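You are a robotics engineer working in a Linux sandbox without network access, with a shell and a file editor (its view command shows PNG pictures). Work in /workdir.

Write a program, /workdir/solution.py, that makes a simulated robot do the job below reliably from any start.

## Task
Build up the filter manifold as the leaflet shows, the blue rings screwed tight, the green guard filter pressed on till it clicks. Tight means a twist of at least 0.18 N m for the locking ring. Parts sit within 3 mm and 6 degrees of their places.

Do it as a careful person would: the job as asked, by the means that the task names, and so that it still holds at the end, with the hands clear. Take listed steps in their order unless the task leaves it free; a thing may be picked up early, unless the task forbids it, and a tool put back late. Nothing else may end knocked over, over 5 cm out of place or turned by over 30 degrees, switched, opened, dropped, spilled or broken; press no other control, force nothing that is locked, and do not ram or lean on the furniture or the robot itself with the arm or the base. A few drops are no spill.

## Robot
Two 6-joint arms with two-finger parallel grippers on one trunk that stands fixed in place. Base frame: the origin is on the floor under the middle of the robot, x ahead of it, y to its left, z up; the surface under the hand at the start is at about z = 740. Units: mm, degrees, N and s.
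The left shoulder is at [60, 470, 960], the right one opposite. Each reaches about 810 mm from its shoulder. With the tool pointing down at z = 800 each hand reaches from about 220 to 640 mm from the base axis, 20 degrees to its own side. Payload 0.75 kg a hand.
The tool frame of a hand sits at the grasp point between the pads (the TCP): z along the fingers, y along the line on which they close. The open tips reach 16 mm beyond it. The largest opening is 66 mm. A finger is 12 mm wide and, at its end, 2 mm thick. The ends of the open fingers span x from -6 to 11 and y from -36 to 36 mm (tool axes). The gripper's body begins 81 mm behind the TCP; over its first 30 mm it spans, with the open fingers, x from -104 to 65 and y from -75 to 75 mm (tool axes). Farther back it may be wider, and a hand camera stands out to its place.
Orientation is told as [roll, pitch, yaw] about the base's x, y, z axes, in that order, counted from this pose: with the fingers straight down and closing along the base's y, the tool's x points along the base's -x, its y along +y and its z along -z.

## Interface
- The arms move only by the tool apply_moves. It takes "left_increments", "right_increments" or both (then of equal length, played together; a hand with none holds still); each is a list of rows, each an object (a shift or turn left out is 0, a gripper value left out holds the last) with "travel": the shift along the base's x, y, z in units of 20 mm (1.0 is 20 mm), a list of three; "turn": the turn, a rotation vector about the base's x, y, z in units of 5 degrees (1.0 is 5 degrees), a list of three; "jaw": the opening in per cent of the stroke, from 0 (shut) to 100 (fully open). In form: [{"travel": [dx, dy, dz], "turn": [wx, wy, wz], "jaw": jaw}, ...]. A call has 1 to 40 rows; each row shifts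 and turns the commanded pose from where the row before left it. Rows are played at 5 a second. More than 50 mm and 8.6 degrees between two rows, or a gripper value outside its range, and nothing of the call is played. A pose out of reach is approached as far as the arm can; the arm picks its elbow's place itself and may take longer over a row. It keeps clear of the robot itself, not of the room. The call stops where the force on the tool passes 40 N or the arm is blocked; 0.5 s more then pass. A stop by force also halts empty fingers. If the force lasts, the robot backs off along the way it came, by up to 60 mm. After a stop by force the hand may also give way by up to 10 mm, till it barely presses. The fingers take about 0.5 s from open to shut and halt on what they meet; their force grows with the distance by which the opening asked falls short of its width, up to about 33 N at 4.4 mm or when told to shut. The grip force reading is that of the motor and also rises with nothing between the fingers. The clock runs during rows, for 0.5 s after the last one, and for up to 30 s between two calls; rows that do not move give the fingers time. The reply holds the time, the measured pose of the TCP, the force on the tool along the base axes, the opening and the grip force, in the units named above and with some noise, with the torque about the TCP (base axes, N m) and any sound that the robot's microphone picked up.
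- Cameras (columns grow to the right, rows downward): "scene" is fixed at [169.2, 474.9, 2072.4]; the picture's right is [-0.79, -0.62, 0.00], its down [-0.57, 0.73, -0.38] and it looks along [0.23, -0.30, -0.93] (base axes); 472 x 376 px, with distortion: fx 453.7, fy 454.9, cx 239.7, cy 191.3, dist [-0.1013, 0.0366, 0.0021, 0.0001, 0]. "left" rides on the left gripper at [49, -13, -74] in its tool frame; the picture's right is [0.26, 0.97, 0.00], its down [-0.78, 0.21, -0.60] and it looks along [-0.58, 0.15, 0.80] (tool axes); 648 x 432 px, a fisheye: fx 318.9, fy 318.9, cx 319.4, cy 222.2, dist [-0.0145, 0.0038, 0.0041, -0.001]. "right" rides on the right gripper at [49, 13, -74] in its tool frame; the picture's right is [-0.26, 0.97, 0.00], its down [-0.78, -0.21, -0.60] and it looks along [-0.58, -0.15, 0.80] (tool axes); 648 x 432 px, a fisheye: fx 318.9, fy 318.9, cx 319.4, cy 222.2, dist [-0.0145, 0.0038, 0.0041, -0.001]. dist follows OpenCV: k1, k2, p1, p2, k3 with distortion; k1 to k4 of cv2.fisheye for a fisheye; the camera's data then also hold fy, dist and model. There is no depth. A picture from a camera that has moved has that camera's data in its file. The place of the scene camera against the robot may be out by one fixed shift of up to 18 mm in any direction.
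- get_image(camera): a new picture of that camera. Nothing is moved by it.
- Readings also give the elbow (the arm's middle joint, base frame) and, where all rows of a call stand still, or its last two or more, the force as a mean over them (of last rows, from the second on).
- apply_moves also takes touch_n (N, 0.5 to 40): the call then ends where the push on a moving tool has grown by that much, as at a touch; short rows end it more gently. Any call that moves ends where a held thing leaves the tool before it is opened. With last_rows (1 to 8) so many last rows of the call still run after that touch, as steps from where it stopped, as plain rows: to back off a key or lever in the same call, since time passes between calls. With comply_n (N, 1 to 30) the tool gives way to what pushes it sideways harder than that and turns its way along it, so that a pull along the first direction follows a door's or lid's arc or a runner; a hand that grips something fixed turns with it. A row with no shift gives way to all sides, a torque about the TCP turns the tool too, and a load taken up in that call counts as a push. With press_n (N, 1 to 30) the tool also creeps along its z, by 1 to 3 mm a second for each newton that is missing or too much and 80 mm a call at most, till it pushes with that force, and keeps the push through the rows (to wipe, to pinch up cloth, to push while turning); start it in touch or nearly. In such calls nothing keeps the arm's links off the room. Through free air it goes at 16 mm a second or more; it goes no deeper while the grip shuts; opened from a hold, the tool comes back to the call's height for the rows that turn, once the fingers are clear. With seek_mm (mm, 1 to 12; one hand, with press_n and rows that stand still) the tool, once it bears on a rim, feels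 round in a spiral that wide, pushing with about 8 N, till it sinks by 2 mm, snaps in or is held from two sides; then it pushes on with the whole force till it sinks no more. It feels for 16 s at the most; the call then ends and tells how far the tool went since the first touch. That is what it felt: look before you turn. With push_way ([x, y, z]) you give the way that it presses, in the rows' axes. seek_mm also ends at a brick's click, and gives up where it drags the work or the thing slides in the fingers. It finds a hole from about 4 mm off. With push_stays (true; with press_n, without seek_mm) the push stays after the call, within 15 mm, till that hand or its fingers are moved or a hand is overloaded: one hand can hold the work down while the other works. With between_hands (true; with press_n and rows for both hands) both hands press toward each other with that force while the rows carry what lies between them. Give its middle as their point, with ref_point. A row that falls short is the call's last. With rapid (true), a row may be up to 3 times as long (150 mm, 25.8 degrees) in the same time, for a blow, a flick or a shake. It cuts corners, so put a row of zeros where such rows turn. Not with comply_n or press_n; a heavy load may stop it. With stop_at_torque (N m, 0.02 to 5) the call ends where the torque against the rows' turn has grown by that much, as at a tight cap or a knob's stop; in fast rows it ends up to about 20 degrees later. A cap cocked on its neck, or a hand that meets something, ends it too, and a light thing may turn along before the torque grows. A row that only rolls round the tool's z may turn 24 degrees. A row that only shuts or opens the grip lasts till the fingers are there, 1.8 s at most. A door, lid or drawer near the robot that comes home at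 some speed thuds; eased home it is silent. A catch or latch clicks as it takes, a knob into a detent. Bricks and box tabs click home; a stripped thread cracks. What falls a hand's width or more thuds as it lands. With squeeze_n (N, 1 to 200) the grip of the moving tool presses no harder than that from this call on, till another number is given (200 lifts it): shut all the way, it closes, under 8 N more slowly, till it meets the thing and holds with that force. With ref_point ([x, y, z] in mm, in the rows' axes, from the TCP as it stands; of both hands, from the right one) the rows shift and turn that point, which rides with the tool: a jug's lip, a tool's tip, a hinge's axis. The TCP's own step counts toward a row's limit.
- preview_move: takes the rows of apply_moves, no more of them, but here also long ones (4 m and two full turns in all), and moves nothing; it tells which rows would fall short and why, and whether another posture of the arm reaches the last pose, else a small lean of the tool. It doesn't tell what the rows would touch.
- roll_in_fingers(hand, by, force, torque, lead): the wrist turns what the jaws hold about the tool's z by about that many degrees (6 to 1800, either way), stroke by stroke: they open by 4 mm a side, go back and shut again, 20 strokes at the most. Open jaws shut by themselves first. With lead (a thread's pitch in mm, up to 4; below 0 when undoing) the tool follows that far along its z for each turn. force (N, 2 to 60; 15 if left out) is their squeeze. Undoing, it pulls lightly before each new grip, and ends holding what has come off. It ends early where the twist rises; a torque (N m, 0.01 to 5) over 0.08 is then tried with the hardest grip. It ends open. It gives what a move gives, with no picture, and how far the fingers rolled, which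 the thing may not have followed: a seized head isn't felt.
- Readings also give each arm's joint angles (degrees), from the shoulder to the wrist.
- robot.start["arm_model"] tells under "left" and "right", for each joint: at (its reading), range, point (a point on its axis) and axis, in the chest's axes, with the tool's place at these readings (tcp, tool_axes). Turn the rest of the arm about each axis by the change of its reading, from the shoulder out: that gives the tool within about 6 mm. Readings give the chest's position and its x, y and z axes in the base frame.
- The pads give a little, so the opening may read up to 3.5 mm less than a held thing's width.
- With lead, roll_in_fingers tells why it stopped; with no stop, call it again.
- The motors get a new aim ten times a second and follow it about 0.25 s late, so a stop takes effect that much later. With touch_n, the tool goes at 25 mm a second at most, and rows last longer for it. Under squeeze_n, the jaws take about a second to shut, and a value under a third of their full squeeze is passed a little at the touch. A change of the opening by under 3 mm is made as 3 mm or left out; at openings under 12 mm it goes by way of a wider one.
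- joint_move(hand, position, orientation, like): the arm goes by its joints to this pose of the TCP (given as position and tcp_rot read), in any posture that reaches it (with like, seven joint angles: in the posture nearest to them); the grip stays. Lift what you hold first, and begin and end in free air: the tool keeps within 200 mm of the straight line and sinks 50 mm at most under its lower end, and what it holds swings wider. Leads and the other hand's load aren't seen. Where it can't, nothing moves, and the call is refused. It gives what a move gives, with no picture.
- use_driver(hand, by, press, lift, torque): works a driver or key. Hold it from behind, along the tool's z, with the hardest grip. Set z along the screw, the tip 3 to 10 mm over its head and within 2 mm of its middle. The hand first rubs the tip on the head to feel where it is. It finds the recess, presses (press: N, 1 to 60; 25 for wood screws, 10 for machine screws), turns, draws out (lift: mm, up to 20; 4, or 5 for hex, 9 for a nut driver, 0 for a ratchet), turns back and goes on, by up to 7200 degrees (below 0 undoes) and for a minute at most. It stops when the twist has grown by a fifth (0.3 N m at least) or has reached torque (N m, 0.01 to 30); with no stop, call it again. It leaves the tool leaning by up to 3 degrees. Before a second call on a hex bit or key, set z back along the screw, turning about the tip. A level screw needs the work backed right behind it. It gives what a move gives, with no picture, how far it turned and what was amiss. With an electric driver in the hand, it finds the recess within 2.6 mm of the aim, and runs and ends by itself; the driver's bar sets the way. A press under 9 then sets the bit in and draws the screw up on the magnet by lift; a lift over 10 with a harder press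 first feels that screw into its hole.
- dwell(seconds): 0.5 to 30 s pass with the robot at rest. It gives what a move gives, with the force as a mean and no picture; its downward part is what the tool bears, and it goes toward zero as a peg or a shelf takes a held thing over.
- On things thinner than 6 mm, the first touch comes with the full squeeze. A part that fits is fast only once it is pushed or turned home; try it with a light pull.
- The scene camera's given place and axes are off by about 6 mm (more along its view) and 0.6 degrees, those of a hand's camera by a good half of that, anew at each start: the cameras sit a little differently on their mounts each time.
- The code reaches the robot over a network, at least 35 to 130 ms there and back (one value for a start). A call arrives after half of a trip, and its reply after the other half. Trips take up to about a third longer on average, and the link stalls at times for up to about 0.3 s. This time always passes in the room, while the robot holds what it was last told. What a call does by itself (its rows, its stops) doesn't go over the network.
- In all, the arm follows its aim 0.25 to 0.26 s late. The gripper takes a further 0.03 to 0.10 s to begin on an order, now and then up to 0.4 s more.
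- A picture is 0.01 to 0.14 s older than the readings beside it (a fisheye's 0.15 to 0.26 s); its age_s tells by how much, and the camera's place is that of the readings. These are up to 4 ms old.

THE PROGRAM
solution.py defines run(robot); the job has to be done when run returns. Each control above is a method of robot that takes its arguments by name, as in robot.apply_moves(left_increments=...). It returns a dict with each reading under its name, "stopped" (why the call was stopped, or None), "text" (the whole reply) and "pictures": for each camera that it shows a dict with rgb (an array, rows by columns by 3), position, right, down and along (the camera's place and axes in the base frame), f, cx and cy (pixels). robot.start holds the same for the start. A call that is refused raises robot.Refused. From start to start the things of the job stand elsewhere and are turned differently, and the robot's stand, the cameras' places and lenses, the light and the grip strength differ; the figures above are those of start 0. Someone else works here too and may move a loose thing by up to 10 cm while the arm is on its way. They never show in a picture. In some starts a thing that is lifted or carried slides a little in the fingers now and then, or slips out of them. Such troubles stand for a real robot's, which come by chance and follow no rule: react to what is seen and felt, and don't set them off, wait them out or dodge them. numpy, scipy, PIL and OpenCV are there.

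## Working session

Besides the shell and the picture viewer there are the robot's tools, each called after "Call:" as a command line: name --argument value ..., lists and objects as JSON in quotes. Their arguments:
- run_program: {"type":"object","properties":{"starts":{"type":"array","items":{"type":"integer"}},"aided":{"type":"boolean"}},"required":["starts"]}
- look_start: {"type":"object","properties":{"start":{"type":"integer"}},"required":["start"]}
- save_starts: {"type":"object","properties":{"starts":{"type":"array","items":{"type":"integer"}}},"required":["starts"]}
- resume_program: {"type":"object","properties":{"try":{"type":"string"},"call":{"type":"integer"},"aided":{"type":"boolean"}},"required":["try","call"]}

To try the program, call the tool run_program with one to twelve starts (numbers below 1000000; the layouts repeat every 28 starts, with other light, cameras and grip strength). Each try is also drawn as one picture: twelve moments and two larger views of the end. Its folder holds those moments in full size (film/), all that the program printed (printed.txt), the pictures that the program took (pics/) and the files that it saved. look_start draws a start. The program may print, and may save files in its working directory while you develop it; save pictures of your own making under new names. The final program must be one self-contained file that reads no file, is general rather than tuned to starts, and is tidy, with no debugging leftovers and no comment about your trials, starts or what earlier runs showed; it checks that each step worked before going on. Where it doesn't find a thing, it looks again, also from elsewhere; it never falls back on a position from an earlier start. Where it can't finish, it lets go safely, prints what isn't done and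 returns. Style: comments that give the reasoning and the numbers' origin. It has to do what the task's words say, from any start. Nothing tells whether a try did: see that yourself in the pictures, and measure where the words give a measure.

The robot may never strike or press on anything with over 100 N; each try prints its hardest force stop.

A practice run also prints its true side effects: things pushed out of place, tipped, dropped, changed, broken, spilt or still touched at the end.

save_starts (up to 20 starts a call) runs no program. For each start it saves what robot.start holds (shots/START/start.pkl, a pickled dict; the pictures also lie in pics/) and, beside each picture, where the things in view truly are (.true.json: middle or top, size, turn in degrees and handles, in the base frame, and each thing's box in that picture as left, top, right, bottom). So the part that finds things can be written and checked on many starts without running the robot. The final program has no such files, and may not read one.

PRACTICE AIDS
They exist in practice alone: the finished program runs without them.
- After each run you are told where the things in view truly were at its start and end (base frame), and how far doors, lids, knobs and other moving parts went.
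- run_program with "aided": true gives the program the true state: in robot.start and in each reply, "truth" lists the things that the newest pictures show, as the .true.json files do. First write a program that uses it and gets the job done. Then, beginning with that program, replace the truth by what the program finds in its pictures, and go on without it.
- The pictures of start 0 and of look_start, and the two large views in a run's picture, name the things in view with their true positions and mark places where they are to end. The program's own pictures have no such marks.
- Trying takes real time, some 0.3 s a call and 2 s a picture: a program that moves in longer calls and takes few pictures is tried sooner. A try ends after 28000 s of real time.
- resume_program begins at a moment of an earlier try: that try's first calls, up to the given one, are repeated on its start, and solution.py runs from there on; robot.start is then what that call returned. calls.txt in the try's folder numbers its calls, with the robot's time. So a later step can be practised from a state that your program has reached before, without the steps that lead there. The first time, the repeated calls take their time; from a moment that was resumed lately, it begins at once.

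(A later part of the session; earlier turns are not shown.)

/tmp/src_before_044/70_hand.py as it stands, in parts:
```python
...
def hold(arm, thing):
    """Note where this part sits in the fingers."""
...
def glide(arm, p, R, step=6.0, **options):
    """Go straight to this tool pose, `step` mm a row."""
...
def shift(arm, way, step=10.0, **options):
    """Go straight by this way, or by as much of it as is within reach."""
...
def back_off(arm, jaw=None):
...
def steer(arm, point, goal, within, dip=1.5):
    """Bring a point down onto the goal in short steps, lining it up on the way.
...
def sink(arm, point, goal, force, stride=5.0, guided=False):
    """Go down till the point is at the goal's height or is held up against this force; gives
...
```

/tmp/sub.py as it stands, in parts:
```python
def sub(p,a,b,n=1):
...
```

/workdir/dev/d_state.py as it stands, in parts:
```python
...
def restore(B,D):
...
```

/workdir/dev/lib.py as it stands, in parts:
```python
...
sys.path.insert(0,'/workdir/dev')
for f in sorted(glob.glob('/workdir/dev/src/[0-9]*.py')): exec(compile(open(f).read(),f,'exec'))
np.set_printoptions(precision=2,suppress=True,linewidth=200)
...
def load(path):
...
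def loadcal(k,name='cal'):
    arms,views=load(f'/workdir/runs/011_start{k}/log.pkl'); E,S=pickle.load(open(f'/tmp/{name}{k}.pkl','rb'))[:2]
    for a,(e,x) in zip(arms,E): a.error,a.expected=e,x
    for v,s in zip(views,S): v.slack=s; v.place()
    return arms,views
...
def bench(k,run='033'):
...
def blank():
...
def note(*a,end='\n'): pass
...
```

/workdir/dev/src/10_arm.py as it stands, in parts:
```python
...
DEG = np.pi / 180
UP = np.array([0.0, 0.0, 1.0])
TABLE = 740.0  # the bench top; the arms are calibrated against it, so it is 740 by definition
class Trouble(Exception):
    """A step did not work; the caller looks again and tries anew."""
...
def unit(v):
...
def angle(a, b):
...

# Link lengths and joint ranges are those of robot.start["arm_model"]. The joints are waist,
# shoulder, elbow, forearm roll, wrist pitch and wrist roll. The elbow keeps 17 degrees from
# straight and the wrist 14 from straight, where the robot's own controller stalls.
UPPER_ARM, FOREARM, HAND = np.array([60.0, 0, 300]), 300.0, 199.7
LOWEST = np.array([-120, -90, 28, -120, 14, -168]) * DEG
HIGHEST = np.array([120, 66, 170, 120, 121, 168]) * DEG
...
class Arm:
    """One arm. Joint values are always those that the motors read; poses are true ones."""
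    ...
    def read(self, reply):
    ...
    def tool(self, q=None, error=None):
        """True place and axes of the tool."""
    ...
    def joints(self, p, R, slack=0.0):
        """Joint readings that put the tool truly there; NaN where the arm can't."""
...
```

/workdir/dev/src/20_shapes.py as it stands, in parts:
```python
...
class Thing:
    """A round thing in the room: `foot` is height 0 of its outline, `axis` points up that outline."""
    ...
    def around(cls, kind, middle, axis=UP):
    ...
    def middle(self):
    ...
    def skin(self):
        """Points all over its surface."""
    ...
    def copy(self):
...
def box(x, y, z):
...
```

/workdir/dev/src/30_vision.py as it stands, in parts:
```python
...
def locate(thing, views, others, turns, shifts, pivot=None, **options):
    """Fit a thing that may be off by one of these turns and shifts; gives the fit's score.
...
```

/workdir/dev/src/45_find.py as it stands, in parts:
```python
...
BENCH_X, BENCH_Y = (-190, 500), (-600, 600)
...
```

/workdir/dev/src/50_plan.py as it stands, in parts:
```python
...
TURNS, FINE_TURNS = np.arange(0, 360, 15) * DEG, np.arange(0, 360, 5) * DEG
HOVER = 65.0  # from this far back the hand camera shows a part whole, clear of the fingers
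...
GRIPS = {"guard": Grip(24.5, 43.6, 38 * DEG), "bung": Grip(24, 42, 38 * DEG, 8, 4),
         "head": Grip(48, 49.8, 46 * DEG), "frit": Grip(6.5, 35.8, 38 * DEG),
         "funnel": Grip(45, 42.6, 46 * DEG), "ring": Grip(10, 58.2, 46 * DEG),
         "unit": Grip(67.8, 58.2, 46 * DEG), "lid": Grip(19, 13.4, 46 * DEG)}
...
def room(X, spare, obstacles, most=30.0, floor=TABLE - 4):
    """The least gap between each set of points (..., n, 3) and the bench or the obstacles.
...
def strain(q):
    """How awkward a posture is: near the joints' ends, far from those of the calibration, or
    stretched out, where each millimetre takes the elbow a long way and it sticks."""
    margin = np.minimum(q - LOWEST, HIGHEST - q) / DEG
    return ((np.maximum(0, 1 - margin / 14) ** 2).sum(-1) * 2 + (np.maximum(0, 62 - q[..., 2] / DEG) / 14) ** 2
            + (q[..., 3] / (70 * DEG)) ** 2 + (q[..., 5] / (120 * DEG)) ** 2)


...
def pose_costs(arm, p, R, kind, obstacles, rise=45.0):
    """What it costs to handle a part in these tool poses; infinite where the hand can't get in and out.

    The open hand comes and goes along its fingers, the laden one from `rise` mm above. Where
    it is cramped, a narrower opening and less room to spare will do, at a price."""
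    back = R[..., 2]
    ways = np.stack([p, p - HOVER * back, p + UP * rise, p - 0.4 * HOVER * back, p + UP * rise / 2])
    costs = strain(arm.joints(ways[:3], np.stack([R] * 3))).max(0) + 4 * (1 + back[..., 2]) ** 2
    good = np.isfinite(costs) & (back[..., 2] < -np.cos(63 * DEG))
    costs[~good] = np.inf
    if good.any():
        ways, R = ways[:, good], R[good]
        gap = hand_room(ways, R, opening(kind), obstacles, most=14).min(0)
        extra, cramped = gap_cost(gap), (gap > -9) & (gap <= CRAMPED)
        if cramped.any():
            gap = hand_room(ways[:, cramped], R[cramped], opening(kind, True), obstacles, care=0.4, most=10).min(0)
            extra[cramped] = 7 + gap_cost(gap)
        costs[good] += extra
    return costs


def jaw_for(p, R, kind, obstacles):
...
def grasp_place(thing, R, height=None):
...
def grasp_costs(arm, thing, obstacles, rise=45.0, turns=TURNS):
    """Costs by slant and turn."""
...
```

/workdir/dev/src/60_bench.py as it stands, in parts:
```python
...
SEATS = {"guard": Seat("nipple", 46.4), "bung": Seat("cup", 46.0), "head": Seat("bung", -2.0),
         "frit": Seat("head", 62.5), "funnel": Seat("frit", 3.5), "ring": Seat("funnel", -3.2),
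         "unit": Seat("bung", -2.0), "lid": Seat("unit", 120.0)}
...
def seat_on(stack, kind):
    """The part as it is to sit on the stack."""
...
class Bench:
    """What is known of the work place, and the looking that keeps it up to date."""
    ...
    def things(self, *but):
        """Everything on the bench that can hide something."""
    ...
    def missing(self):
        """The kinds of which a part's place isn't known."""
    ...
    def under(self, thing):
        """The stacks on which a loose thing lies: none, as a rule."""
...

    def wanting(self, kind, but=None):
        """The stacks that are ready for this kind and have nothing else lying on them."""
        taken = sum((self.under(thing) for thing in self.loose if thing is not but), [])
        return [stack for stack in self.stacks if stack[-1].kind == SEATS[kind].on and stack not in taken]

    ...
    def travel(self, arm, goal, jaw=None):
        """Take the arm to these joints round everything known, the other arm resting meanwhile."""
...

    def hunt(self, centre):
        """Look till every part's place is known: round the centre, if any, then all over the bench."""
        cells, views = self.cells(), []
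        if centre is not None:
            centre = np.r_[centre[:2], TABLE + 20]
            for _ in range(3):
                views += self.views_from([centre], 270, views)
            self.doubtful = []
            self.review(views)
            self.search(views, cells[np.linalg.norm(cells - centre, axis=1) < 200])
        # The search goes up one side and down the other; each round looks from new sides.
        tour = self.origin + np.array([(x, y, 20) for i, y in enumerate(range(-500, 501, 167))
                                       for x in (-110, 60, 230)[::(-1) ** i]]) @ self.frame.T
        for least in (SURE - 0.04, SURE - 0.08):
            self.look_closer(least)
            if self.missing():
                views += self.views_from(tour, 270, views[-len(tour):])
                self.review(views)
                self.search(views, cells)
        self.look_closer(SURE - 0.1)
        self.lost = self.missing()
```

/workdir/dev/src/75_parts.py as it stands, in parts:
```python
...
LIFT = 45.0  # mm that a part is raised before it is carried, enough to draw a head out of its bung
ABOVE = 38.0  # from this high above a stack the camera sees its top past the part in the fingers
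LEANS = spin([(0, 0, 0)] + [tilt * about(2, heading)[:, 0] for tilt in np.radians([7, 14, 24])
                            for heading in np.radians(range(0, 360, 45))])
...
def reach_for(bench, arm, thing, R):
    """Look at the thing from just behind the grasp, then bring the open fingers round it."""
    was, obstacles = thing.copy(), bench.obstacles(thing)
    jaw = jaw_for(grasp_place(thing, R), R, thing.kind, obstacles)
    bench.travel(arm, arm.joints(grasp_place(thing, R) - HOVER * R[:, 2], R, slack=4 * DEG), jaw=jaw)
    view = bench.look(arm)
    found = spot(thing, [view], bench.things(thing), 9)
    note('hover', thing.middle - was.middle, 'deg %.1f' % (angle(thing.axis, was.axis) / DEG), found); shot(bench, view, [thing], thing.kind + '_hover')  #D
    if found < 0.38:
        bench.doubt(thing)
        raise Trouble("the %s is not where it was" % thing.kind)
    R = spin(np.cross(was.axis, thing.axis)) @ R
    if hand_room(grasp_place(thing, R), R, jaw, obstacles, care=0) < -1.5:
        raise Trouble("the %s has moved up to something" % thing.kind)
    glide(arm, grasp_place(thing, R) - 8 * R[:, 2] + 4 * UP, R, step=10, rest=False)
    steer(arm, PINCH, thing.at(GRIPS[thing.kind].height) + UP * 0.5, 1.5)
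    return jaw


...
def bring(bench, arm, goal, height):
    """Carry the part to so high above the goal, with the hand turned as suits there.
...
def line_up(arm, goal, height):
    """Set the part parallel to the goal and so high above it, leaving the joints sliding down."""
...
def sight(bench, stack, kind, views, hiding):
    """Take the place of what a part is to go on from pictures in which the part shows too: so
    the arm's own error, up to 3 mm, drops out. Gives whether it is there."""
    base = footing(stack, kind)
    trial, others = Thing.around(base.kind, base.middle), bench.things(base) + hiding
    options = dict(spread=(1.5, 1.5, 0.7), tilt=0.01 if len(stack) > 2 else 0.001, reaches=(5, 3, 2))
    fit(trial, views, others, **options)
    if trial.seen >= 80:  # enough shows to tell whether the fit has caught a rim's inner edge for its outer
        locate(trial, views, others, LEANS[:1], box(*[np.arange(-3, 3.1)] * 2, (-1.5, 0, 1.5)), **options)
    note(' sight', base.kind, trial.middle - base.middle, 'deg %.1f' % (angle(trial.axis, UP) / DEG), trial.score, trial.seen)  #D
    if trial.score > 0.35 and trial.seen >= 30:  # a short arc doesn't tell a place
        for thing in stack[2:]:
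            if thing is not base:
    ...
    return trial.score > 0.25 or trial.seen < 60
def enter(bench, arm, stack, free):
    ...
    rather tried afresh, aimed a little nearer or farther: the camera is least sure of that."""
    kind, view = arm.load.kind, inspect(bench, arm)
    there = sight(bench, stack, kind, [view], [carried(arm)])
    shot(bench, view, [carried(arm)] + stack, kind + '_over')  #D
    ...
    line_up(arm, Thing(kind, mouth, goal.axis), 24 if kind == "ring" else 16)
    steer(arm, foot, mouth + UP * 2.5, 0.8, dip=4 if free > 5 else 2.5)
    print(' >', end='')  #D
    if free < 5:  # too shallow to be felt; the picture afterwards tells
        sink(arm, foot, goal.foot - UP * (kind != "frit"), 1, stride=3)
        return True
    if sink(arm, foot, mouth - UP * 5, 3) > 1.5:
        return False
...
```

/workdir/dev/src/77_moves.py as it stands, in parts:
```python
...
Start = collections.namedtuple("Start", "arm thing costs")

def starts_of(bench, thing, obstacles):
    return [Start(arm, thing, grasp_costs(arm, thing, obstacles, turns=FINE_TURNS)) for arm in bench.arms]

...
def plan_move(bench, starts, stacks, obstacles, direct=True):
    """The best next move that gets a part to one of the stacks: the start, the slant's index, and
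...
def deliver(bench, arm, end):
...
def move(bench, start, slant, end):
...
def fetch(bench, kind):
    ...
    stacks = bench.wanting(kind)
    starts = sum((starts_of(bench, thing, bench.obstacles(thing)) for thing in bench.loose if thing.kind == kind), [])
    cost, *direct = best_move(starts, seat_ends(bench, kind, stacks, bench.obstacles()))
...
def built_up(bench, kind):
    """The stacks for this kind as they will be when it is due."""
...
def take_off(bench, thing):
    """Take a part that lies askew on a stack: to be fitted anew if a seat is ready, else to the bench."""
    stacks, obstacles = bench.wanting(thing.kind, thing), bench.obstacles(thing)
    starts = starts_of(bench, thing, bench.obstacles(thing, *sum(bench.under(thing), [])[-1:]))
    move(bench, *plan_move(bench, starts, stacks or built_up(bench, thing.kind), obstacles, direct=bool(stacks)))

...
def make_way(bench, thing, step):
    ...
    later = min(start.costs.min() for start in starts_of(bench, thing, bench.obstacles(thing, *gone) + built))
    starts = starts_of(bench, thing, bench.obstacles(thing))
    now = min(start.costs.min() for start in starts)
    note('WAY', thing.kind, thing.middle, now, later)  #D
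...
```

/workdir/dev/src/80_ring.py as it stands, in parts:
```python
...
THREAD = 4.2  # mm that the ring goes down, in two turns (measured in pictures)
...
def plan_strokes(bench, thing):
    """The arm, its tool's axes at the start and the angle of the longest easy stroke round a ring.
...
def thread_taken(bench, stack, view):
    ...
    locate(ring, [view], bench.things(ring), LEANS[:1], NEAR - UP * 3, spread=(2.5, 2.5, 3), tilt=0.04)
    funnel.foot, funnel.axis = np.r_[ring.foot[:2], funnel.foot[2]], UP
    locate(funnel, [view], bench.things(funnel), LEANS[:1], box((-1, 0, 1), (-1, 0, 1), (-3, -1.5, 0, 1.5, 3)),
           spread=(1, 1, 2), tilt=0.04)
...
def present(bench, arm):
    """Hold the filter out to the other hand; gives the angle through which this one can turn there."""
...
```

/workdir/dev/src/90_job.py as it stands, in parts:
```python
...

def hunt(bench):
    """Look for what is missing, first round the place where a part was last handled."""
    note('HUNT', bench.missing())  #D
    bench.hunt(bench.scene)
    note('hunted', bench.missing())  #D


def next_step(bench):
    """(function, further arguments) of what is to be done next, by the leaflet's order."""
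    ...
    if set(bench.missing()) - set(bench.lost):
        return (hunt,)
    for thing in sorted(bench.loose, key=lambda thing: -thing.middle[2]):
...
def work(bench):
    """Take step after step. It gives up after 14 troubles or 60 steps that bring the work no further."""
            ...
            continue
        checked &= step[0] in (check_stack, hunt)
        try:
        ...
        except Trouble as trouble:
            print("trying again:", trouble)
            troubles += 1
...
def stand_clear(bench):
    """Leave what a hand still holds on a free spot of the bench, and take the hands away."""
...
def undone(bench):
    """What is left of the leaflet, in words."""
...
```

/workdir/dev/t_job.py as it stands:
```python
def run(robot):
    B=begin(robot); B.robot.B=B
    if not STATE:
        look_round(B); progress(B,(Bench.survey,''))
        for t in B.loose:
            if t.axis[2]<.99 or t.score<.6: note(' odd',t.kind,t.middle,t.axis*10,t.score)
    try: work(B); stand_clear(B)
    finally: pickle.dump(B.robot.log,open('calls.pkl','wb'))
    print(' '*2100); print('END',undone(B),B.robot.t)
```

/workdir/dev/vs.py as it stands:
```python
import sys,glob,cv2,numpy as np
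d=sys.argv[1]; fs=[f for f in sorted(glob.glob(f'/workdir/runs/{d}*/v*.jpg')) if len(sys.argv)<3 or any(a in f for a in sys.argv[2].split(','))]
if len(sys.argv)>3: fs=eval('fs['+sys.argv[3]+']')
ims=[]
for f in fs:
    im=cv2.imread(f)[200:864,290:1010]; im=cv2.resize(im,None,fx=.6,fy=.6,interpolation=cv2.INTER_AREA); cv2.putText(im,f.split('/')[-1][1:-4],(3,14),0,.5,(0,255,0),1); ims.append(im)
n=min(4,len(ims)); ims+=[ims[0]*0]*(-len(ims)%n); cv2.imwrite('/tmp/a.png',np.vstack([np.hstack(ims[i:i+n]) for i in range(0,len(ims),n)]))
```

```bash
cd /workdir/dev; cat /tmp/sub.py; cat > /tmp/e1.py <<'E'
exec(open('/tmp/sub.py').read())
S='/workdir/dev/src/'
sub(S+'50_plan.py','''    """How awkward a posture is: near the joints' ends, far from those of the calibration, or
    stretched out, where each millimetre takes the elbow a long way and it sticks."""
    margin = np.minimum(q - LOWEST, HIGHEST - q) / DEG
    return ((np.maximum(0, 1 - margin / 14) ** 2).sum(-1) * 2 + (np.maximum(0, 62 - q[..., 2] / DEG) / 14) ** 2
            + (q[..., 3] / (70 * DEG)) ** 2 + (q[..., 5] / (120 * DEG)) ** 2)''','''    """How awkward a posture is: near or past the joints' ends, far from those of the calibration,
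    or stretched out, where each millimetre takes the elbow a long way and it sticks."""
    margin = np.minimum(q - LOWEST, HIGHEST - q) / DEG
    return ((2 * np.maximum(0, 1 - margin / 14) ** 2 + 6 * np.maximum(0, -margin)).sum(-1)
            + (np.maximum(0, 62 - q[..., 2] / DEG) / 14) ** 2
            + (q[..., 3] / (70 * DEG)) ** 2 + (q[..., 5] / (120 * DEG)) ** 2)''')
sub(S+'50_plan.py','''strain(arm.joints(ways[:3], np.stack([R] * 3))).max(0)''','''strain(arm.joints(ways[:3], np.stack([R] * 3), slack=3.5 * DEG)).max(0)''')
sub(S+'10_arm.py','''# Link lengths and joint ranges are those of robot.start["arm_model"]. The joints are waist,
# shoulder, elbow, forearm roll, wrist pitch and wrist roll. The elbow keeps 17 degrees from
# straight and the wrist 14 from straight, where the robot's own controller stalls.''','''# Link lengths and joint ranges are those of robot.start["arm_model"], the ranges less 4 degrees or
# more. The joints are waist, shoulder, elbow, forearm roll, wrist pitch and wrist roll. The elbow
# keeps 17 degrees from straight and the wrist 14 from straight, where the robot's own controller stalls.''')
sub(S+'60_bench.py','''    def wanting(self, kind, but=None):''','''    def around(self, thing):
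        """The obstacles to a hand that takes this thing. What it lies on may be touched."""
        return self.obstacles(thing, *sum(self.under(thing), [])[-1:])

    def wanting(self, kind, but=None):''')
sub(S+'75_parts.py','was, obstacles = thing.copy(), bench.obstacles(thing)','was, obstacles = thing.copy(), bench.around(thing)')
sub(S+'77_moves.py','''def starts_of(bench, thing, obstacles):
    return [Start(arm, thing, grasp_costs(arm, thing, obstacles, turns=FINE_TURNS)) for arm in bench.arms]''','''def starts_of(bench, thing, obstacles=None):
    obstacles = obstacles or bench.around(thing)
    return [Start(arm, thing, grasp_costs(arm, thing, obstacles, turns=FINE_TURNS)) for arm in bench.arms]''')
sub(S+'77_moves.py','starts_of(bench, thing, bench.obstacles(thing)) for thing in','starts_of(bench, thing) for thing in')
sub(S+'77_moves.py','''    stacks, obstacles = bench.wanting(thing.kind, thing), bench.obstacles(thing)
    starts = starts_of(bench, thing, bench.obstacles(thing, *sum(bench.under(thing), [])[-1:]))
    move(bench, *plan_move(bench, starts, stacks or built_up(bench, thing.kind), obstacles, direct=bool(stacks)))''','''    stacks = bench.wanting(thing.kind, thing)
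    move(bench, *plan_move(bench, starts_of(bench, thing), stacks or built_up(bench, thing.kind),
                           bench.obstacles(thing), direct=bool(stacks)))''')
sub(S+'77_moves.py','starts = starts_of(bench, thing, bench.obstacles(thing))\n','starts = starts_of(bench, thing)\n')
sub(S+'75_parts.py','if trial.score > 0.35 and trial.seen >= 30:  # a short arc doesn\'t tell a place','if (trial.score - 0.3) * trial.seen > 6:  # 0.3 agree by chance, and a short arc doesn\'t tell a place')
sub(S+'75_parts.py','''    kind, view = arm.load.kind, inspect(bench, arm)
    there''','''    if angle(arm.tool()[1][:, 2], -UP) > 26 * DEG:  # the seat would lie beyond the picture's edge
        shift(arm, -UP * ABOVE / 2)
    kind, view = arm.load.kind, inspect(bench, arm)
    there''')
sub(S+'75_parts.py','''    steer(arm, foot, mouth + UP * 2.5, 0.8, dip=4 if free > 5 else 2.5)
    print(' >', end='')  #D
    if free < 5:  # too shallow to be felt; the picture afterwards tells
        sink(arm, foot, goal.foot - UP * (kind != "frit"), 1, stride=3)
        return True
''','''    steer(arm, foot, mouth + UP * (1.5 if kind == "frit" else 2.5), 0.8, dip=2.5 if kind == "funnel" else 4)
    print(' >', end='')  #D
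    # These two seats are too shallow to be felt; the picture afterwards tells. A frit is let go
    # here, as the fingertips would meet the rim and be pushed aside.
    if kind == "funnel":
        sink(arm, foot, goal.foot - UP, 1, stride=3)
    if kind in ("frit", "funnel"):
        return True
''')
sub(S+'80_ring.py','''    funnel.foot, funnel.axis = np.r_[ring.foot[:2], funnel.foot[2]], UP
    locate(funnel, [view], bench.things(funnel), LEANS[:1], box((-1, 0, 1), (-1, 0, 1), (-3, -1.5, 0, 1.5, 3)),''','''    funnel.foot, funnel.axis = ring.foot + UP * (THREAD / 2 - SEATS["ring"].rise), UP
    locate(funnel, [view], bench.things(funnel), LEANS[:1], box((-1, 0, 1), (-1, 0, 1), np.arange(-4.5, 5, 1.5)),''')
sub(S+'90_job.py','''def hunt(bench):
    """Look for what is missing, first round the place where a part was last handled."""
    note('HUNT', bench.missing())  #D
    bench.hunt(bench.scene)
    note('hunted', bench.missing())  #D


''','')
sub(S+'90_job.py','return (hunt,)','return (Bench.hunt,)')
sub(S+'90_job.py','(check_stack, hunt)','(check_stack, Bench.hunt)')
sub(S+'60_bench.py','''    def hunt(self, centre):
        """Look till every part's place is known: round the centre, if any, then all over the bench."""
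        cells, views = self.cells(), []
        if centre is not None:
            centre = np.r_[centre[:2], TABLE + 20]''','''    def hunt(self):
        """Look till every part's place is known: where a part was last handled, then all over the bench."""
        note('HUNT', self.missing())  #D
        cells, views = self.cells(), []
        if self.scene is not None:
            centre = np.r_[self.scene[:2], TABLE + 20]''')
sub(S+'60_bench.py','''        self.lost = self.missing()
''','''        self.lost = self.missing()
        note('hunted', self.missing())  #D
''')
E
python3 /tmp/e1.py; cat d_run.py d_state.py
cat > emu.py <<'E'
"""ideal-execution emulation of the planner on surveyed benches: emu.py <seed> <shove prob> runs..."""
exec(open('/workdir/dev/lib.py').read())
seed,prob=int(sys.argv[1]),float(sys.argv[2]); LOG=[]
def progress(*a): pass
def follow(self,legs,jaw=None,**o):
    if not np.isfinite([g for g,_ in legs]).all(): raise Trouble('reach')
    self.q=np.array(legs[-1][0]); self.width=jaw or self.width
Arm.follow=follow
def shove(B,t):
    for _ in range(50):
        d=rng.normal(size=3)*(1,1,0); u=t.copy(); u.move(unit(d)*rng.uniform(30,100))
        if t.middle[2]<TABLE+36 and room(u.skin[None],0,B.obstacles(t))[0]>3 and u.middle[0]>B.origin[0]+BENCH_X[0]+35 and np.hypot(u.middle[0]-60,abs(u.middle[1])-470)<730:
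            t.foot=u.foot-UP*(u.skin[:,2].min()-TABLE); LOG.append('~'); return True
def pick(B,arm,t,R):
    jaw=jaw_for(grasp_place(t,R),R,t.kind,B.around(t))
    B.travel(arm,arm.joints(grasp_place(t,R)-HOVER*R[:,2],R,slack=4*DEG),jaw=jaw)
    if t.kind!='unit' and rng.random()<prob and shove(B,t): raise Trouble('moved')
    glide(arm,grasp_place(t,R),R); B.loose.remove(t); arm.load,t.tries=t,0; arm.width=GRIPS[t.kind].width; hold(arm,t.copy()); shift(arm,UP*LIFT)
    LOG.append('%s/%s%.0f'%(t.kind[:2],arm.side[0],angle(R[:,2],-UP)/DEG))
def drop(arm,goal,jaw):
    line_up(arm,goal,0); t=arm.load; arm.load=None; t.foot,t.axis=goal.foot,goal.axis; arm.width=jaw; back_off(arm); return t
def put_down(B,arm,goal): B.loose.append(drop(arm,goal,bring(B,arm,goal,LIFT))); LOG.append('B')
def mount(B,arm,st):
    k=arm.load.kind; g=seat_on(st,k); st.append(drop(arm,g,bring(B,arm,g,st[-1].shape.top-SEATS[k].rise+ABOVE)))
def run_down(B,st):
    arm,R,sw=plan_strokes(B,st[-1]); B.travel(arm,arm.joints(grasp_place(st[-1],R)-HOVER*R[:,2],R,slack=4*DEG),jaw=66); LOG.append('[%.0f]'%(sw/DEG))
    st[2:]=[Thing('unit',st[-2].foot-UP*66)]; B.units+=1
def inspect(*a): pass
def tighten(B,st):
    f=st[2]; arm,R,_=plan_strokes(B,f); B.loose.append(st.pop()); pick(B,arm,f,R); shift(arm,UP*15); present(B,arm); f.tight=True; deliver(B,arm,st)
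def check_stack(B,st): B.unchecked=[o for o in B.unchecked if o is not st]
Bench.hunt=lambda B:setattr(B,'lost',B.missing())
_p=print
def print(*a,**k):
    if a[0]=='trying again:' and str(a[1])!='moved': LOG.append('<%s>'%a[1])
for r in sys.argv[3:]:
    d=glob.glob('/workdir/runs/'+r+'*')
    for d in sorted(d):
        f=min(glob.glob(d+'/ck_*.pkl'),key=lambda f:int(f.split('_')[-1][:-4].replace('survey','0')))
        B=restore(blank(),pickle.load(open(f,'rb'))[1]); rng=np.random.default_rng([seed,int(d.split('start')[-1])]); LOG.clear(); t0=time.time()
        work(B); stand_clear(B)
        _p(d[-11:],'%.0fs'%(time.time()-t0),'UNDONE' if undone(B) else 'ok','halts',LOG.count('B'),' '.join(LOG) if undone(B) or len(sys.argv)==4 or any('<' in l for l in LOG) else '',flush=True)
E
timeout 500 python3 emu.py 0 0 044_start63
```

```text
def sub(p,a,b,n=1):
    p='/workdir/dev/src/'+p; s=open(p).read(); assert s.count(a)>=1,(p,a); open(p,'w').write(s.replace(a,b) if n==0 else s.replace(a,b,n))
def between(p,a,b,new):
    p='/workdir/dev/src/'+p; s=open(p).read(); i=s.index(a); j=s.index(b,i) if b else len(s); open(p,'w').write(s[:i]+new+s[j:])
import sys
np.set_printoptions(precision=1,suppress=True,linewidth=200)
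class Proxy:
    def __init__(s,robot,n=0): s.r=robot; s.n=n; s.start=robot.start; s.Refused=robot.Refused; s.t=0; s.log=[]; s.B=None
    def __getattr__(s,k):
        f=getattr(s.r,k)
        def g(**kw):
            if k=='get_image' and s.B is not None and s.B.origin is not None: pickle.dump((s.n+1,kw['camera'],sys._getframe(2).f_code.co_name,dump(s.B)),open('looks.pkl','ab'))
            rep=f(**kw); s.n+=1; s.t=rep.get('time',s.t); s.log.append((s.n,k,kw,{a:b for a,b in rep.items() if a not in('pictures','text')})); return rep
        return g
def checkpoint(B,name):
    B.arms[0].read(B.robot.dwell(seconds=0.5)); pickle.dump((B.robot.n,dump(B)),open(f'ck_{name}.pkl','wb')); print('CHECK',name,B.robot.n,'t',B.robot.t,'cpu %.0f'%time.process_time())
def begin(robot):
    if STATE:
        n,D=pickle.loads(zlib.decompress(base64.b64decode(STATE))); return restore(Bench(Proxy(robot,n)),D)
    return Bench(Proxy(robot))
def draw(v,things=(),others=(),s=2):
    im=cv2.resize(v.rgb[...,::-1],None,fx=s,fy=s,interpolation=cv2.INTER_CUBIC)
    for t in things:
        m=v.match(t,list(things)+list(others),2)
        if m:
            for u in v.project(m[0]): cv2.circle(im,tuple(np.round(((u+.5)*s-.5)*16).astype(int)),12,(0,255,255) if t.kind not in('lid','frit','funnel') else (255,0,255),-1,shift=4)
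    return im[::-1,::-1].copy()
def shot(B,v,things,name):
    cv2.imwrite(f'v{B.robot.n:04d}_{name}.jpg',draw(v,things,B.things()))
def tell(arm,tag=''):
    r=arm.reply; s=arm.side; txt=r['text']; i=txt.find('time:')
    print('  ',tag,'p',arm.tool()[0],'F',np.array(r[s+'_contact_force']),'T',r[s+'_ft_torque'],'w',arm.width,r[s+'_gripper_force'],r['stopped'],{k:v for k,v in r.items() if not k.startswith(('left','right','chest','text','time','pictures','stopped','truth'))},txt[:i].replace('\n',' ')[:400])
def rel(arm,d):
    s=arm.sideways(); return np.array([d@np.cross(s,UP),d@s,d[2]])
def say(arm,off,point): print('(%.1f %.1f %.1f|%.0f)'%(*rel(arm,-off),arm.bearing()),end='')
def note(*a,end='\n'):
    f=lambda x:'%.2f'%x if isinstance(x,(float,np.floating)) else '['+' '.join(map(f,x))+']' if isinstance(x,list) else str(x)
    print(*map(f,a),end=end)
def progress(B,step):
    if B.robot.n==B.robot.__dict__.get('last'): return
    B.robot.last=B.robot.n
    pickle.dump(B.robot.log,open('calls.pkl','wb'))
    pickle.dump((B.robot.n,dump(B)),open(f'ck_{B.robot.n}.pkl','wb')); print('== DONE',step[0].__name__,*[a for a in step[1:] if isinstance(a,str)],'call',B.robot.n,'t',B.robot.t,'cpu %.0f'%time.process_time(),flush=True)
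import pickle,time,base64,zlib
def dump(B):
    T=lambda t:(t.kind,t.foot,t.axis,{k:v for k,v in t.__dict__.items() if k not in('shape',)})
    return dict(arms=[{k:(T(v) if isinstance(v,Thing) else v) for k,v in a.__dict__.items() if k not in('robot','reply','other','sounds')} for a in B.arms],solids=[b.corners for b in B.solids],walls=[b.corners for b in B.walls],
        stacks=[[T(t) for t in s] for s in B.stacks],loose=[T(t) for t in B.loose],units=B.units,unchecked=[B.stacks.index(s) for s in B.unchecked],lost=B.lost,scene=B.scene,origin=B.origin,frame=B.frame,working=None if B.working is None else B.arms.index(B.working))
def restore(B,D):
    def T(e):
        t=Thing(*e[:3]); t.__dict__.update(e[3]); return t
    for a,d in zip(B.arms,D['arms']):
        a.__dict__.update(d)
        if a.load is not None: a.load=T(a.load)
    B.solids=[Block(c) for c in D['solids']]; B.walls=[Block(c) for c in D['walls']]; B.stacks=[[T(t) for t in s] for s in D['stacks']]; B.loose=[T(t) for t in D['loose']]
    B.unchecked=[B.stacks[i] for i in D.get('unchecked',[])]; B.lost=D.get('lost',[]); B.scene=D.get('scene')
    B.units=D.get('units',0); B.origin,B.frame=D['origin'],D['frame']; B.working=None if D['working'] is None else B.arms[D['working']]
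    return BTraceback (most recent call last):
  File "/tmp/e1.py", line 3, in <module>
    sub(S+'50_plan.py','''    """How awkward a posture is: near the joints' ends, far from those of the calibration, or
    ~~~^^^^^^^^^^^^^^^^^^^^^^^^^^^^^^^^^^^^^^^^^^^^^^^^^^^^^^^^^^^^^^^^^^^^^^^^^^^^^^^^^^^^^^^^^^^^^^^^^^^^^^^^^^^^^^^^
        stretched out, where each millimetre takes the elbow a long way and it sticks."""
        ^^^^^^^^^^^^^^^^^^^^^^^^^^^^^^^^^^^^^^^^^^^^^^^^^^^^^^^^^^^^^^^^^^^^^^^^^^^^^^^^^
    ...<6 lines>...
                + (np.maximum(0, 62 - q[..., 2] / DEG) / 14) ** 2
                ^^^^^^^^^^^^^^^^^^^^^^^^^^^^^^^^^^^^^^^^^^^^^^^^^
                + (q[..., 3] / (70 * DEG)) ** 2 + (q[..., 5] / (120 * DEG)) ** 2)''')
                ^^^^^^^^^^^^^^^^^^^^^^^^^^^^^^^^^^^^^^^^^^^^^^^^^^^^^^^^^^^^^^^^^^^^^
  File "<string>", line 2, in sub
FileNotFoundError: [Errno 2] No such file or directory: '/workdir/dev/src//workdir/dev/src/50_plan.py'
Traceback (most recent call last):
  File "/workdir/dev/emu.py", line 41, in <module>
    work(B); stand_clear(B)
    ~~~~^^^
  File "/workdir/dev/src/90_job.py", line 65, in work
    step[0](bench, *step[1:])
    ~~~~~~~^^^^^^^^^^^^^^^^^^
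  File "/workdir/dev/src/77_moves.py", line 140, in make_way
    move(bench, *plan_move(bench, starts, stacks, bench.obstacles(thing) + sum(stacks, []), direct=False))
    ~~~~^^^^^^^^^^^^^^^^^^^^^^^^^^^^^^^^^^^^^^^^^^^^^^^^^^^^^^^^^^^^^^^^^^^^^^^^^^^^^^^^^^^^^^^^^^^^^^^^^^
  File "/workdir/dev/src/77_moves.py", line 83, in move
    pick(bench, arm, thing, grasp_axes(thing.axis, SLANTS[slant], FINE_TURNS[costs[slant].argmin()]))
    ~~~~^^^^^^^^^^^^^^^^^^^^^^^^^^^^^^^^^^^^^^^^^^^^^^^^^^^^^^^^^^^^^^^^^^^^^^^^^^^^^^^^^^^^^^^^^^^^^
  File "/workdir/dev/emu.py", line 15, in pick
    jaw=jaw_for(grasp_place(t,R),R,t.kind,B.around(t))
                                          ^^^^^^^^
AttributeError: 'Bench' object has no attribute 'around'
```

```bash
cd /workdir/dev; sed -i "s#^S='/workdir/dev/src/'#S=''#" /tmp/e1.py; python3 /tmp/e1.py && timeout 500 python3 emu.py 0 0 044_start63
```

```text
044_start63 50s ok halts 3 li/l8 B gu/r15 bu/l8 bu/l15 bu/l23 he/l17 B he/l41 he/l51 he/l52 B he/l40 fr/l1 fr/l15 fr/l22 fu/l23 fu/l30 fu/r30 ri/l8 [120] un/l15 ri/l23 [60] un/l8 ri/l38 [90] un/r38 li/l8 li/r30 li/r45
```

```bash
cd /workdir/dev; python3 build.py t_job.py ../runs/044_start63/ck_304.pkl; (OMP_NUM_THREADS=1 OPENBLAS_NUM_THREADS=1 nice python3 emu.py 1 0.25 042 043 044 > /tmp/emu1.txt 2>&1 &)
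```

```text
call 304
```

Call:
resume_program --try "044_start63" --call 304

```text
start 63: the program ran to its end; ended at 752 s after 158 calls; force stops 0; side effects: none; picture: runs/045_start63/film.png
truly, at the start (base frame, mm): rubber bung middle [390.0, 257.0, 754.0], turned -138.0 degrees; filter head middle [528.0, 309.0, 765.0], turned 124.0 degrees; frit disc middle [364.0, 165.0, 757.0], turned -90.0 degrees; filter funnel middle [447.0, 75.0, 771.0], turned -68.0 degrees; funnel lid middle [457.0, -319.0, 752.0], turned -32.0 degrees; rubber bung middle [656.0, 388.0, 754.0], turned 60.0 degrees; filter head middle [673.0, 41.0, 773.0], turned 79.0 degrees; frit disc middle [364.0, 95.0, 757.0], turned -90.0 degrees; filter funnel middle [385.0, -103.0, 771.0], turned 62.0 degrees; funnel lid middle [531.0, 124.0, 752.0], turned 33.0 degrees; rubber bung middle [395.0, 386.0, 754.0], turned 30.0 degrees; filter head middle [433.0, 305.0, 765.0], turned 174.0 degrees; frit disc middle [364.0, 25.0, 757.0], turned -90.0 degrees; filter funnel middle [564.0, -99.0, 771.0], turned -27.0 degrees; funnel lid middle [707.0, -187.0, 752.0], turned 140.0 degrees; locking ring middle [599.0, 508.0, 748.0], turned 27.0 degrees
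truly, at the end (base frame, mm): rubber bung middle [489.0, -5.0, 800.0], turned 160.0 degrees; filter head middle [488.0, 95.0, 817.0], turned 121.0 degrees; frit disc middle [488.0, 95.0, 850.0], turned -70.0 degrees; filter funnel middle [447.0, 75.0, 771.0], turned -68.0 degrees; funnel lid middle [457.0, -319.0, 752.0], turned -32.0 degrees; rubber bung middle [488.0, 95.0, 800.0], turned 54.0 degrees; filter head middle [490.0, 194.0, 817.0], turned 88.0 degrees; frit disc middle [490.0, 194.0, 850.0], turned -70.0 degrees; filter funnel middle [385.0, -103.0, 771.0], turned 62.0 degrees; funnel lid middle [351.0, 320.0, 752.0], turned 13.0 degrees; rubber bung middle [490.0, 194.0, 800.0], turned 21.0 degrees; filter head middle [489.0, -5.0, 817.0], turned -92.0 degrees; frit disc middle [579.0, 85.0, 743.0], turned 62.0 degrees; filter funnel middle [564.0, -99.0, 771.0], turned -27.0 degrees; funnel lid middle [707.0, -187.0, 752.0], turned 140.0 degrees; locking ring middle [599.0, 508.0, 748.0], turned 27.0 degrees
to its place
trying again: no hand can take a frit to its place
trying again: no hand can take a frit to its place
trying again: no hand can take a frit to its place
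trying again: no hand can take a frit to its place
trying again: no hand can take a frit to its place
                                                                                                                                                                                                                                                                                                                                                                                                                                                                                                                                                                                                                                                                                                                                                                                                                                                                                                                                                                                                                                                                                                                                                                                                                                                                                                                                                                                                                                                                                                                                                                                                                                                                                                                                                                                                                                                                                                                                                                                                                                                                                                                                                                                    
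END ['1 frit(s) not fitted', '3 funnel(s) not fitted', '3 ring(s) not fitted', '3 lid(s) not fitted', '3 ring(s) not tight'] 752.2
```

```bash
cd /workdir/dev; sed 's/([^()]*)//g' ../runs/045_start63/printed.txt | cut -c1-160 | head -80; cat /tmp/emu1.txt
```

```text
PLAN head left [675.4  40.1 772.6] slant 52 cost 40.6 level 2 [410.  380.  759.6] [0.9 0.  0.5]
 route [ 0. -0. 40.  8. -6. 85.] cost 134
hover [0.2 0.8 0.7] deg 0.7 0.65
shut [-0.3 -0.1  2.2] 48.90
inspect [ 2.  -0.1 -0.4] deg 0.5 0.79 w 48.90
 route [ 0. -0. 40. 14. -3. 48.] cost 90
inspect [ 2.3 -0.1 -0. ] deg 0.1 0.75 w 48.90
left [-1.2 -0.6  0.5] 0.54 2
== DONE fetch head call 338 t 547.1 cpu 12
PLAN head left [408.8 381.4 760. ] slant 22 cost 1.2 [489.7 194.5 740.7]
 route [ 0.  0.  0.  0. -0. 40.] cost 40
hover [-0.7  0.2 -0.4] deg 0.5 0.74
shut [-0.7 -0.1  1.7] 48.70
inspect [-1.7 -0.2  0.7] deg 0.2 0.72 w 48.70
 route [ 0.  0.  0.  0. -0. 40.] cost 40
inspect [-1.8  0.2  0.6] deg 0.2 0.73 w 48.70
 sight bung [ 1.1  0.1 -0.8] deg 0.0 0.80 101
 > > >end [1.1 0.3 0.8] {'None'}
 sight bung [ 0.1 -0.6  0.5] deg 0.0 0.63 45
PLACED head [ 0.3 -0.5 -0.2] deg 1.0 0.77 201 1
== DONE fetch head call 366 t 583.4 cpu 14
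PLAN frit left [365.3  93.6 757.1] slant 0 cost 5.4 [489.7 194.5 740.7]
 route [ 0.  0.  0.  0. -0. 40.] cost 40
hover [-0.1 -0.1 -1.1] deg 0.8 0.68
shut [-1.1  0.2  0.1] 34.30
inspect [-0.4 -0.  -0.7] deg 5.3 0.64 w 34.30
 route [ 0. -0. 40.  0.  0.  0.] cost 40
inspect [-0.9  0.3 -1.2] deg 1.0 0.78 w 34.30
 sight head [-0.3  0.3 -0.4] deg 0.9 0.66 144
 > sight head [-0.  -0.  -0.4] deg 1.0 0.69 132
PLACED frit [-0.8 -0.1  1. ] deg 0.9 0.81 83 1
== DONE fetch frit call 392 t 615.7 cpu 16
PLAN frit left [365.4  23.4 757.1] slant 15 cost 5.5 [489.6  94.1 740.4]
hover [ 0.1  0.  -0.5] deg 0.7 0.72
shut [1.9 0.3 2.2] 34.30
inspect [1.3 0.  0.6] deg 1.8 0.71 w 34.30
 route [ 0.  0.  0.  0. -0. 40.] cost 40
inspect [1.4 0.1 0.6] deg 0.5 0.68 w 34.30
 sight head [-0.2  0.1 -0.4] deg 0.8 0.70 163
 > sight head [ 0.7 -0.1 -0.4] deg 0.7 0.57 122
PLACED frit [-1.7  1.9  1.2] deg 4.7 0.78 59 1
 sight head [ 0.1 -0.1  0.2] deg 0.9 0.71 314
PLACED frit [-2.8  2.2  3.7] deg 4.8 0.62 158 2
 sight head [-0.1  0.1  0.1] deg 0.7 0.54 436
PLACED frit [-3.   2.7  2.1] deg 5.2 0.54 258 3
trying again: the frit does not sit right
PLAN frit left [488.1  97.4 851.3] slant 15 cost 5.3 level 0 [489.6  94.1 740.4]
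hover [-0.1 -0.1  0. ] deg 0.8 0.74
shut [ 2.4 15.7  3.4] 5.50
trying again: the fingers did not get the frit right
 route [ 0.  0.  0.  3. -7. 73.] cost 73
 route [-36.  -0.  34.   0.  -0.  40.] cost 90
 sight cup [ 0.6  0.3 -0.4] deg 0.0 0.61 106
PLACED bung [ 0.3  0.5 -0.6] deg 2.4 0.65 122 2
 sight bung [-0.1  0.4  0.6] deg 0.0 0.62 130
PLACED head [ 0.5 -0.3  0. ] deg 0.6 0.66 385 2
 sight head [-0.5  0.7  0.3] deg 1.1 0.65 306
PLACED frit [ 0.3  2.8 -0.2] deg 6.4 0.00 127 2
== DONE check_stack call 428 t 676.2 cpu 21
 route [ 0.  0.  0.  5. -3. 66.] cost 66
 route [ 4. -3. 66.  0.  0.  0.] cost 67
 sight cup [ 0.1  0.2 -0.3] deg 0.0 0.49 77
PLACED bung [-0.1  0.6  0.1] deg 2.3 0.57 106 2
 sight bung [-0.6 -0.8  0.2] deg 0.0 0.59 123
PLACED head [ 0.2  0.  -0. ] deg 0.6 0.64 407 2
 sight head [-1.2 -0.5  0.6] deg 1.0 0.64 340
PLACED frit [-0.3  0.7 -0.3] deg 4.0 0.00 127 2
== DONE check_stack call 432 t 685.4 cpu 22
 route [ 4. -8. 64.  0.  0.  0.] cost 65
 route [-0.  0.  0.  0. -0. 40.] cost 40
 sight cup [-1.6 -0.9  0.7] deg 0.0 0.63 57
PLACED bung [ 1.  -0.6 -1.5] deg 3.7 0.69 52 2
 sight bung [-1.3  0.   0.2] deg 0.0 0.64 55
PLACED head [ 0.9  0.1 -0.5] deg 0.2 0.73 258 2
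 sight head [-0.2  0.7  0.4] deg 0.5 0.73 288
PLACED frit [-0.2 -0.3  0.3] deg 1.0 0.89 104 2
== DONE check_stack call 436 t 695.2 cpu 23
HUNT [frit]
hunted []
== DONE hunt call 442 t 706.5 cpu 25
042_start30 40s ok halts 2 
042_start33 40s ok halts 2 
042_start36 80s ok halts 4 
042_start39 62s ok halts 2 
042_start40 34s ok halts 3 
042_start47 156s UNDONE halts 2 ~ ~ gu/r8 bu/l8 bu/l8 bu/l8 B ~ ~ ~ bu/r23 he/l6 he/r15 ~ he/r48 B he/r32 fr/l0 fr/r7 ~ ~ fr/r29 fu/r15 ~ ~ fu/r30 ~ <no hand can take a funnel to its place> <no hand can take a funnel to its place> <no hand can take a funnel to its place> <no hand can take a funnel to its place> <no hand can take a funnel to its place> <no hand can take a funnel to its place> <no hand can take a funnel to its place> <no hand can take a funnel to its place> <no hand can take a funnel to its place> <no hand can take a funnel to its place> <no hand can take a funnel to its place> <no hand can take a funnel to its place> <no hand can take a funnel to its place>
043_start57 44s ok halts 3 
043_start59 32s ok halts 2 
043_start62 58s ok halts 5 
043_start69 49s ok halts 4 
043_start72 35s UNDONE halts 2 fu/l8 B gu/r8 bu/l8 ~ bu/l8 ~ bu/l30 he/l6 he/l41 B he/l32 fr/l1 fr/l15 ~ fu/l8 fu/r30 ri/l8 [120] un/l15 ri/l23 [75] un/r38 li/r30 li/l45
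043_start78 41s ok halts 2 
044_start56 32s ok halts 1 
044_start60 29s ok halts 1 
044_start63 67s ok halts 4 
```

```bash
cd /workdir/dev; sed -n '22,54p' ../runs/045_start63/printed.txt | cut -c1-400; sed -n '80,86p' ../runs/045_start63/printed.txt | cut -c1-200; python3 vs.py 045_start63 frit 4:12 && echo ok
```

```text
PLAN frit left [365.3  93.6 757.1] slant 0 cost 5.4 [489.7 194.5 740.7]
 route [ 0.  0.  0.  0. -0. 40.] cost 40
hover [-0.1 -0.1 -1.1] deg 0.8 0.68
(-1.0 -0.1 14.7|-0)(-0.9 0.0 3.1|0)(-1.1 0.1 0.1|0)shut [-1.1  0.2  0.1] 34.30
inspect [-0.4 -0.  -0.7] deg 5.3 0.64 w 34.30
 route [ 0. -0. 40.  0.  0.  0.] cost 40
inspect [-0.9  0.3 -1.2] deg 1.0 0.78 w 34.30
 sight head [-0.3  0.3 -0.4] deg 0.9 0.66 144
(-0.9 -0.6 14.5|0)(-0.1 -0.2 6.6|1)(-1.8 0.3 1.8|0)(1.0 -0.3 2.3|0)(0.6 -0.6 2.3|-1)(0.4 -0.9 2.5|-3)(0.3 -0.7 2.5|-1)(0.6 -0.3 1.8|0)(1.0 -0.3 1.8|-3)(0.5 -0.3 1.7|-2)(0.5 -0.3 1.7|-4)(-0.6 -0.3 -0.2|-5) > sight head [-0.  -0.  -0.4] deg 1.0 0.69 132
PLACED frit [-0.8 -0.1  1. ] deg 0.9 0.81 83 1
== DONE fetch frit call 392 t 615.7 cpu 16
PLAN frit left [365.4  23.4 757.1] slant 15 cost 5.5 [489.6  94.1 740.4]
hover [ 0.1  0.  -0.5] deg 0.7 0.72
(-2.0 2.1 11.0|1)(-0.7 0.9 3.7|1)(0.1 0.5 1.4|0)shut [1.9 0.3 2.2] 34.30
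inspect [1.3 0.  0.6] deg 1.8 0.71 w 34.30
 route [ 0.  0.  0.  0. -0. 40.] cost 40
inspect [1.4 0.1 0.6] deg 0.5 0.68 w 34.30
 sight head [-0.2  0.1 -0.4] deg 0.8 0.70 163
(0.4 0.1 17.5|1)(-0.5 -0.2 5.7|-0)(-0.5 -0.1 2.5|-1)(-1.0 -0.1 -0.1|-0)(0.2 0.0 1.3|0) > sight head [ 0.7 -0.1 -0.4] deg 0.7 0.57 122
PLACED frit [-1.7  1.9  1.2] deg 4.7 0.78 59 1
 sight head [ 0.1 -0.1  0.2] deg 0.9 0.71 314
PLACED frit [-2.8  2.2  3.7] deg 4.8 0.62 158 2
 sight head [-0.1  0.1  0.1] deg 0.7 0.54 436
PLACED frit [-3.   2.7  2.1] deg 5.2 0.54 258 3
trying again: the frit does not sit right
PLAN frit left [488.1  97.4 851.3] slant 15 cost 5.3 level 0 [489.6  94.1 740.4]
hover [-0.1 -0.1  0. ] deg 0.8 0.74
(-2.9 0.0 14.3|0)(-0.2 0.3 3.8|0)(-0.5 -0.1 0.7|-0)shut [ 2.4 15.7  3.4] 5.50
trying again: the fingers did not get the frit right
 route [ 0.  0.  0.  3. -7. 73.] cost 73
 route [-36.  -0.  34.   0.  -0.  40.] cost 90
 sight cup [ 0.6  0.3 -0.4] deg 0.0 0.61 106
PLACED bung [ 0.3  0.5 -0.6] deg 2.4 0.65 122 2
== DONE hunt call 442 t 706.5 cpu 25
PLAN frit left [365.1 163.9 757. ] slant 15 cost 5.7 [489.7  94.3 740.1]
 route [ 0.  0.  0. -6. 12. 48.] cost 50
hover [ 0.1 -0.3 -0.5] deg 0.8 0.71
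(-1.5 -1.6 11.1|-0)(-0.4 -0.7 3.9|-0)(-0.4 -0.5 0.5|-1)shut [-0.3  0.   0.6] 34.40
inspect [-0.3  0.2 -0.3] deg 3.3 0.74 w 34.40
 route [ -0.   0.   0. -12.  10.  47.] cost 50
ok
```

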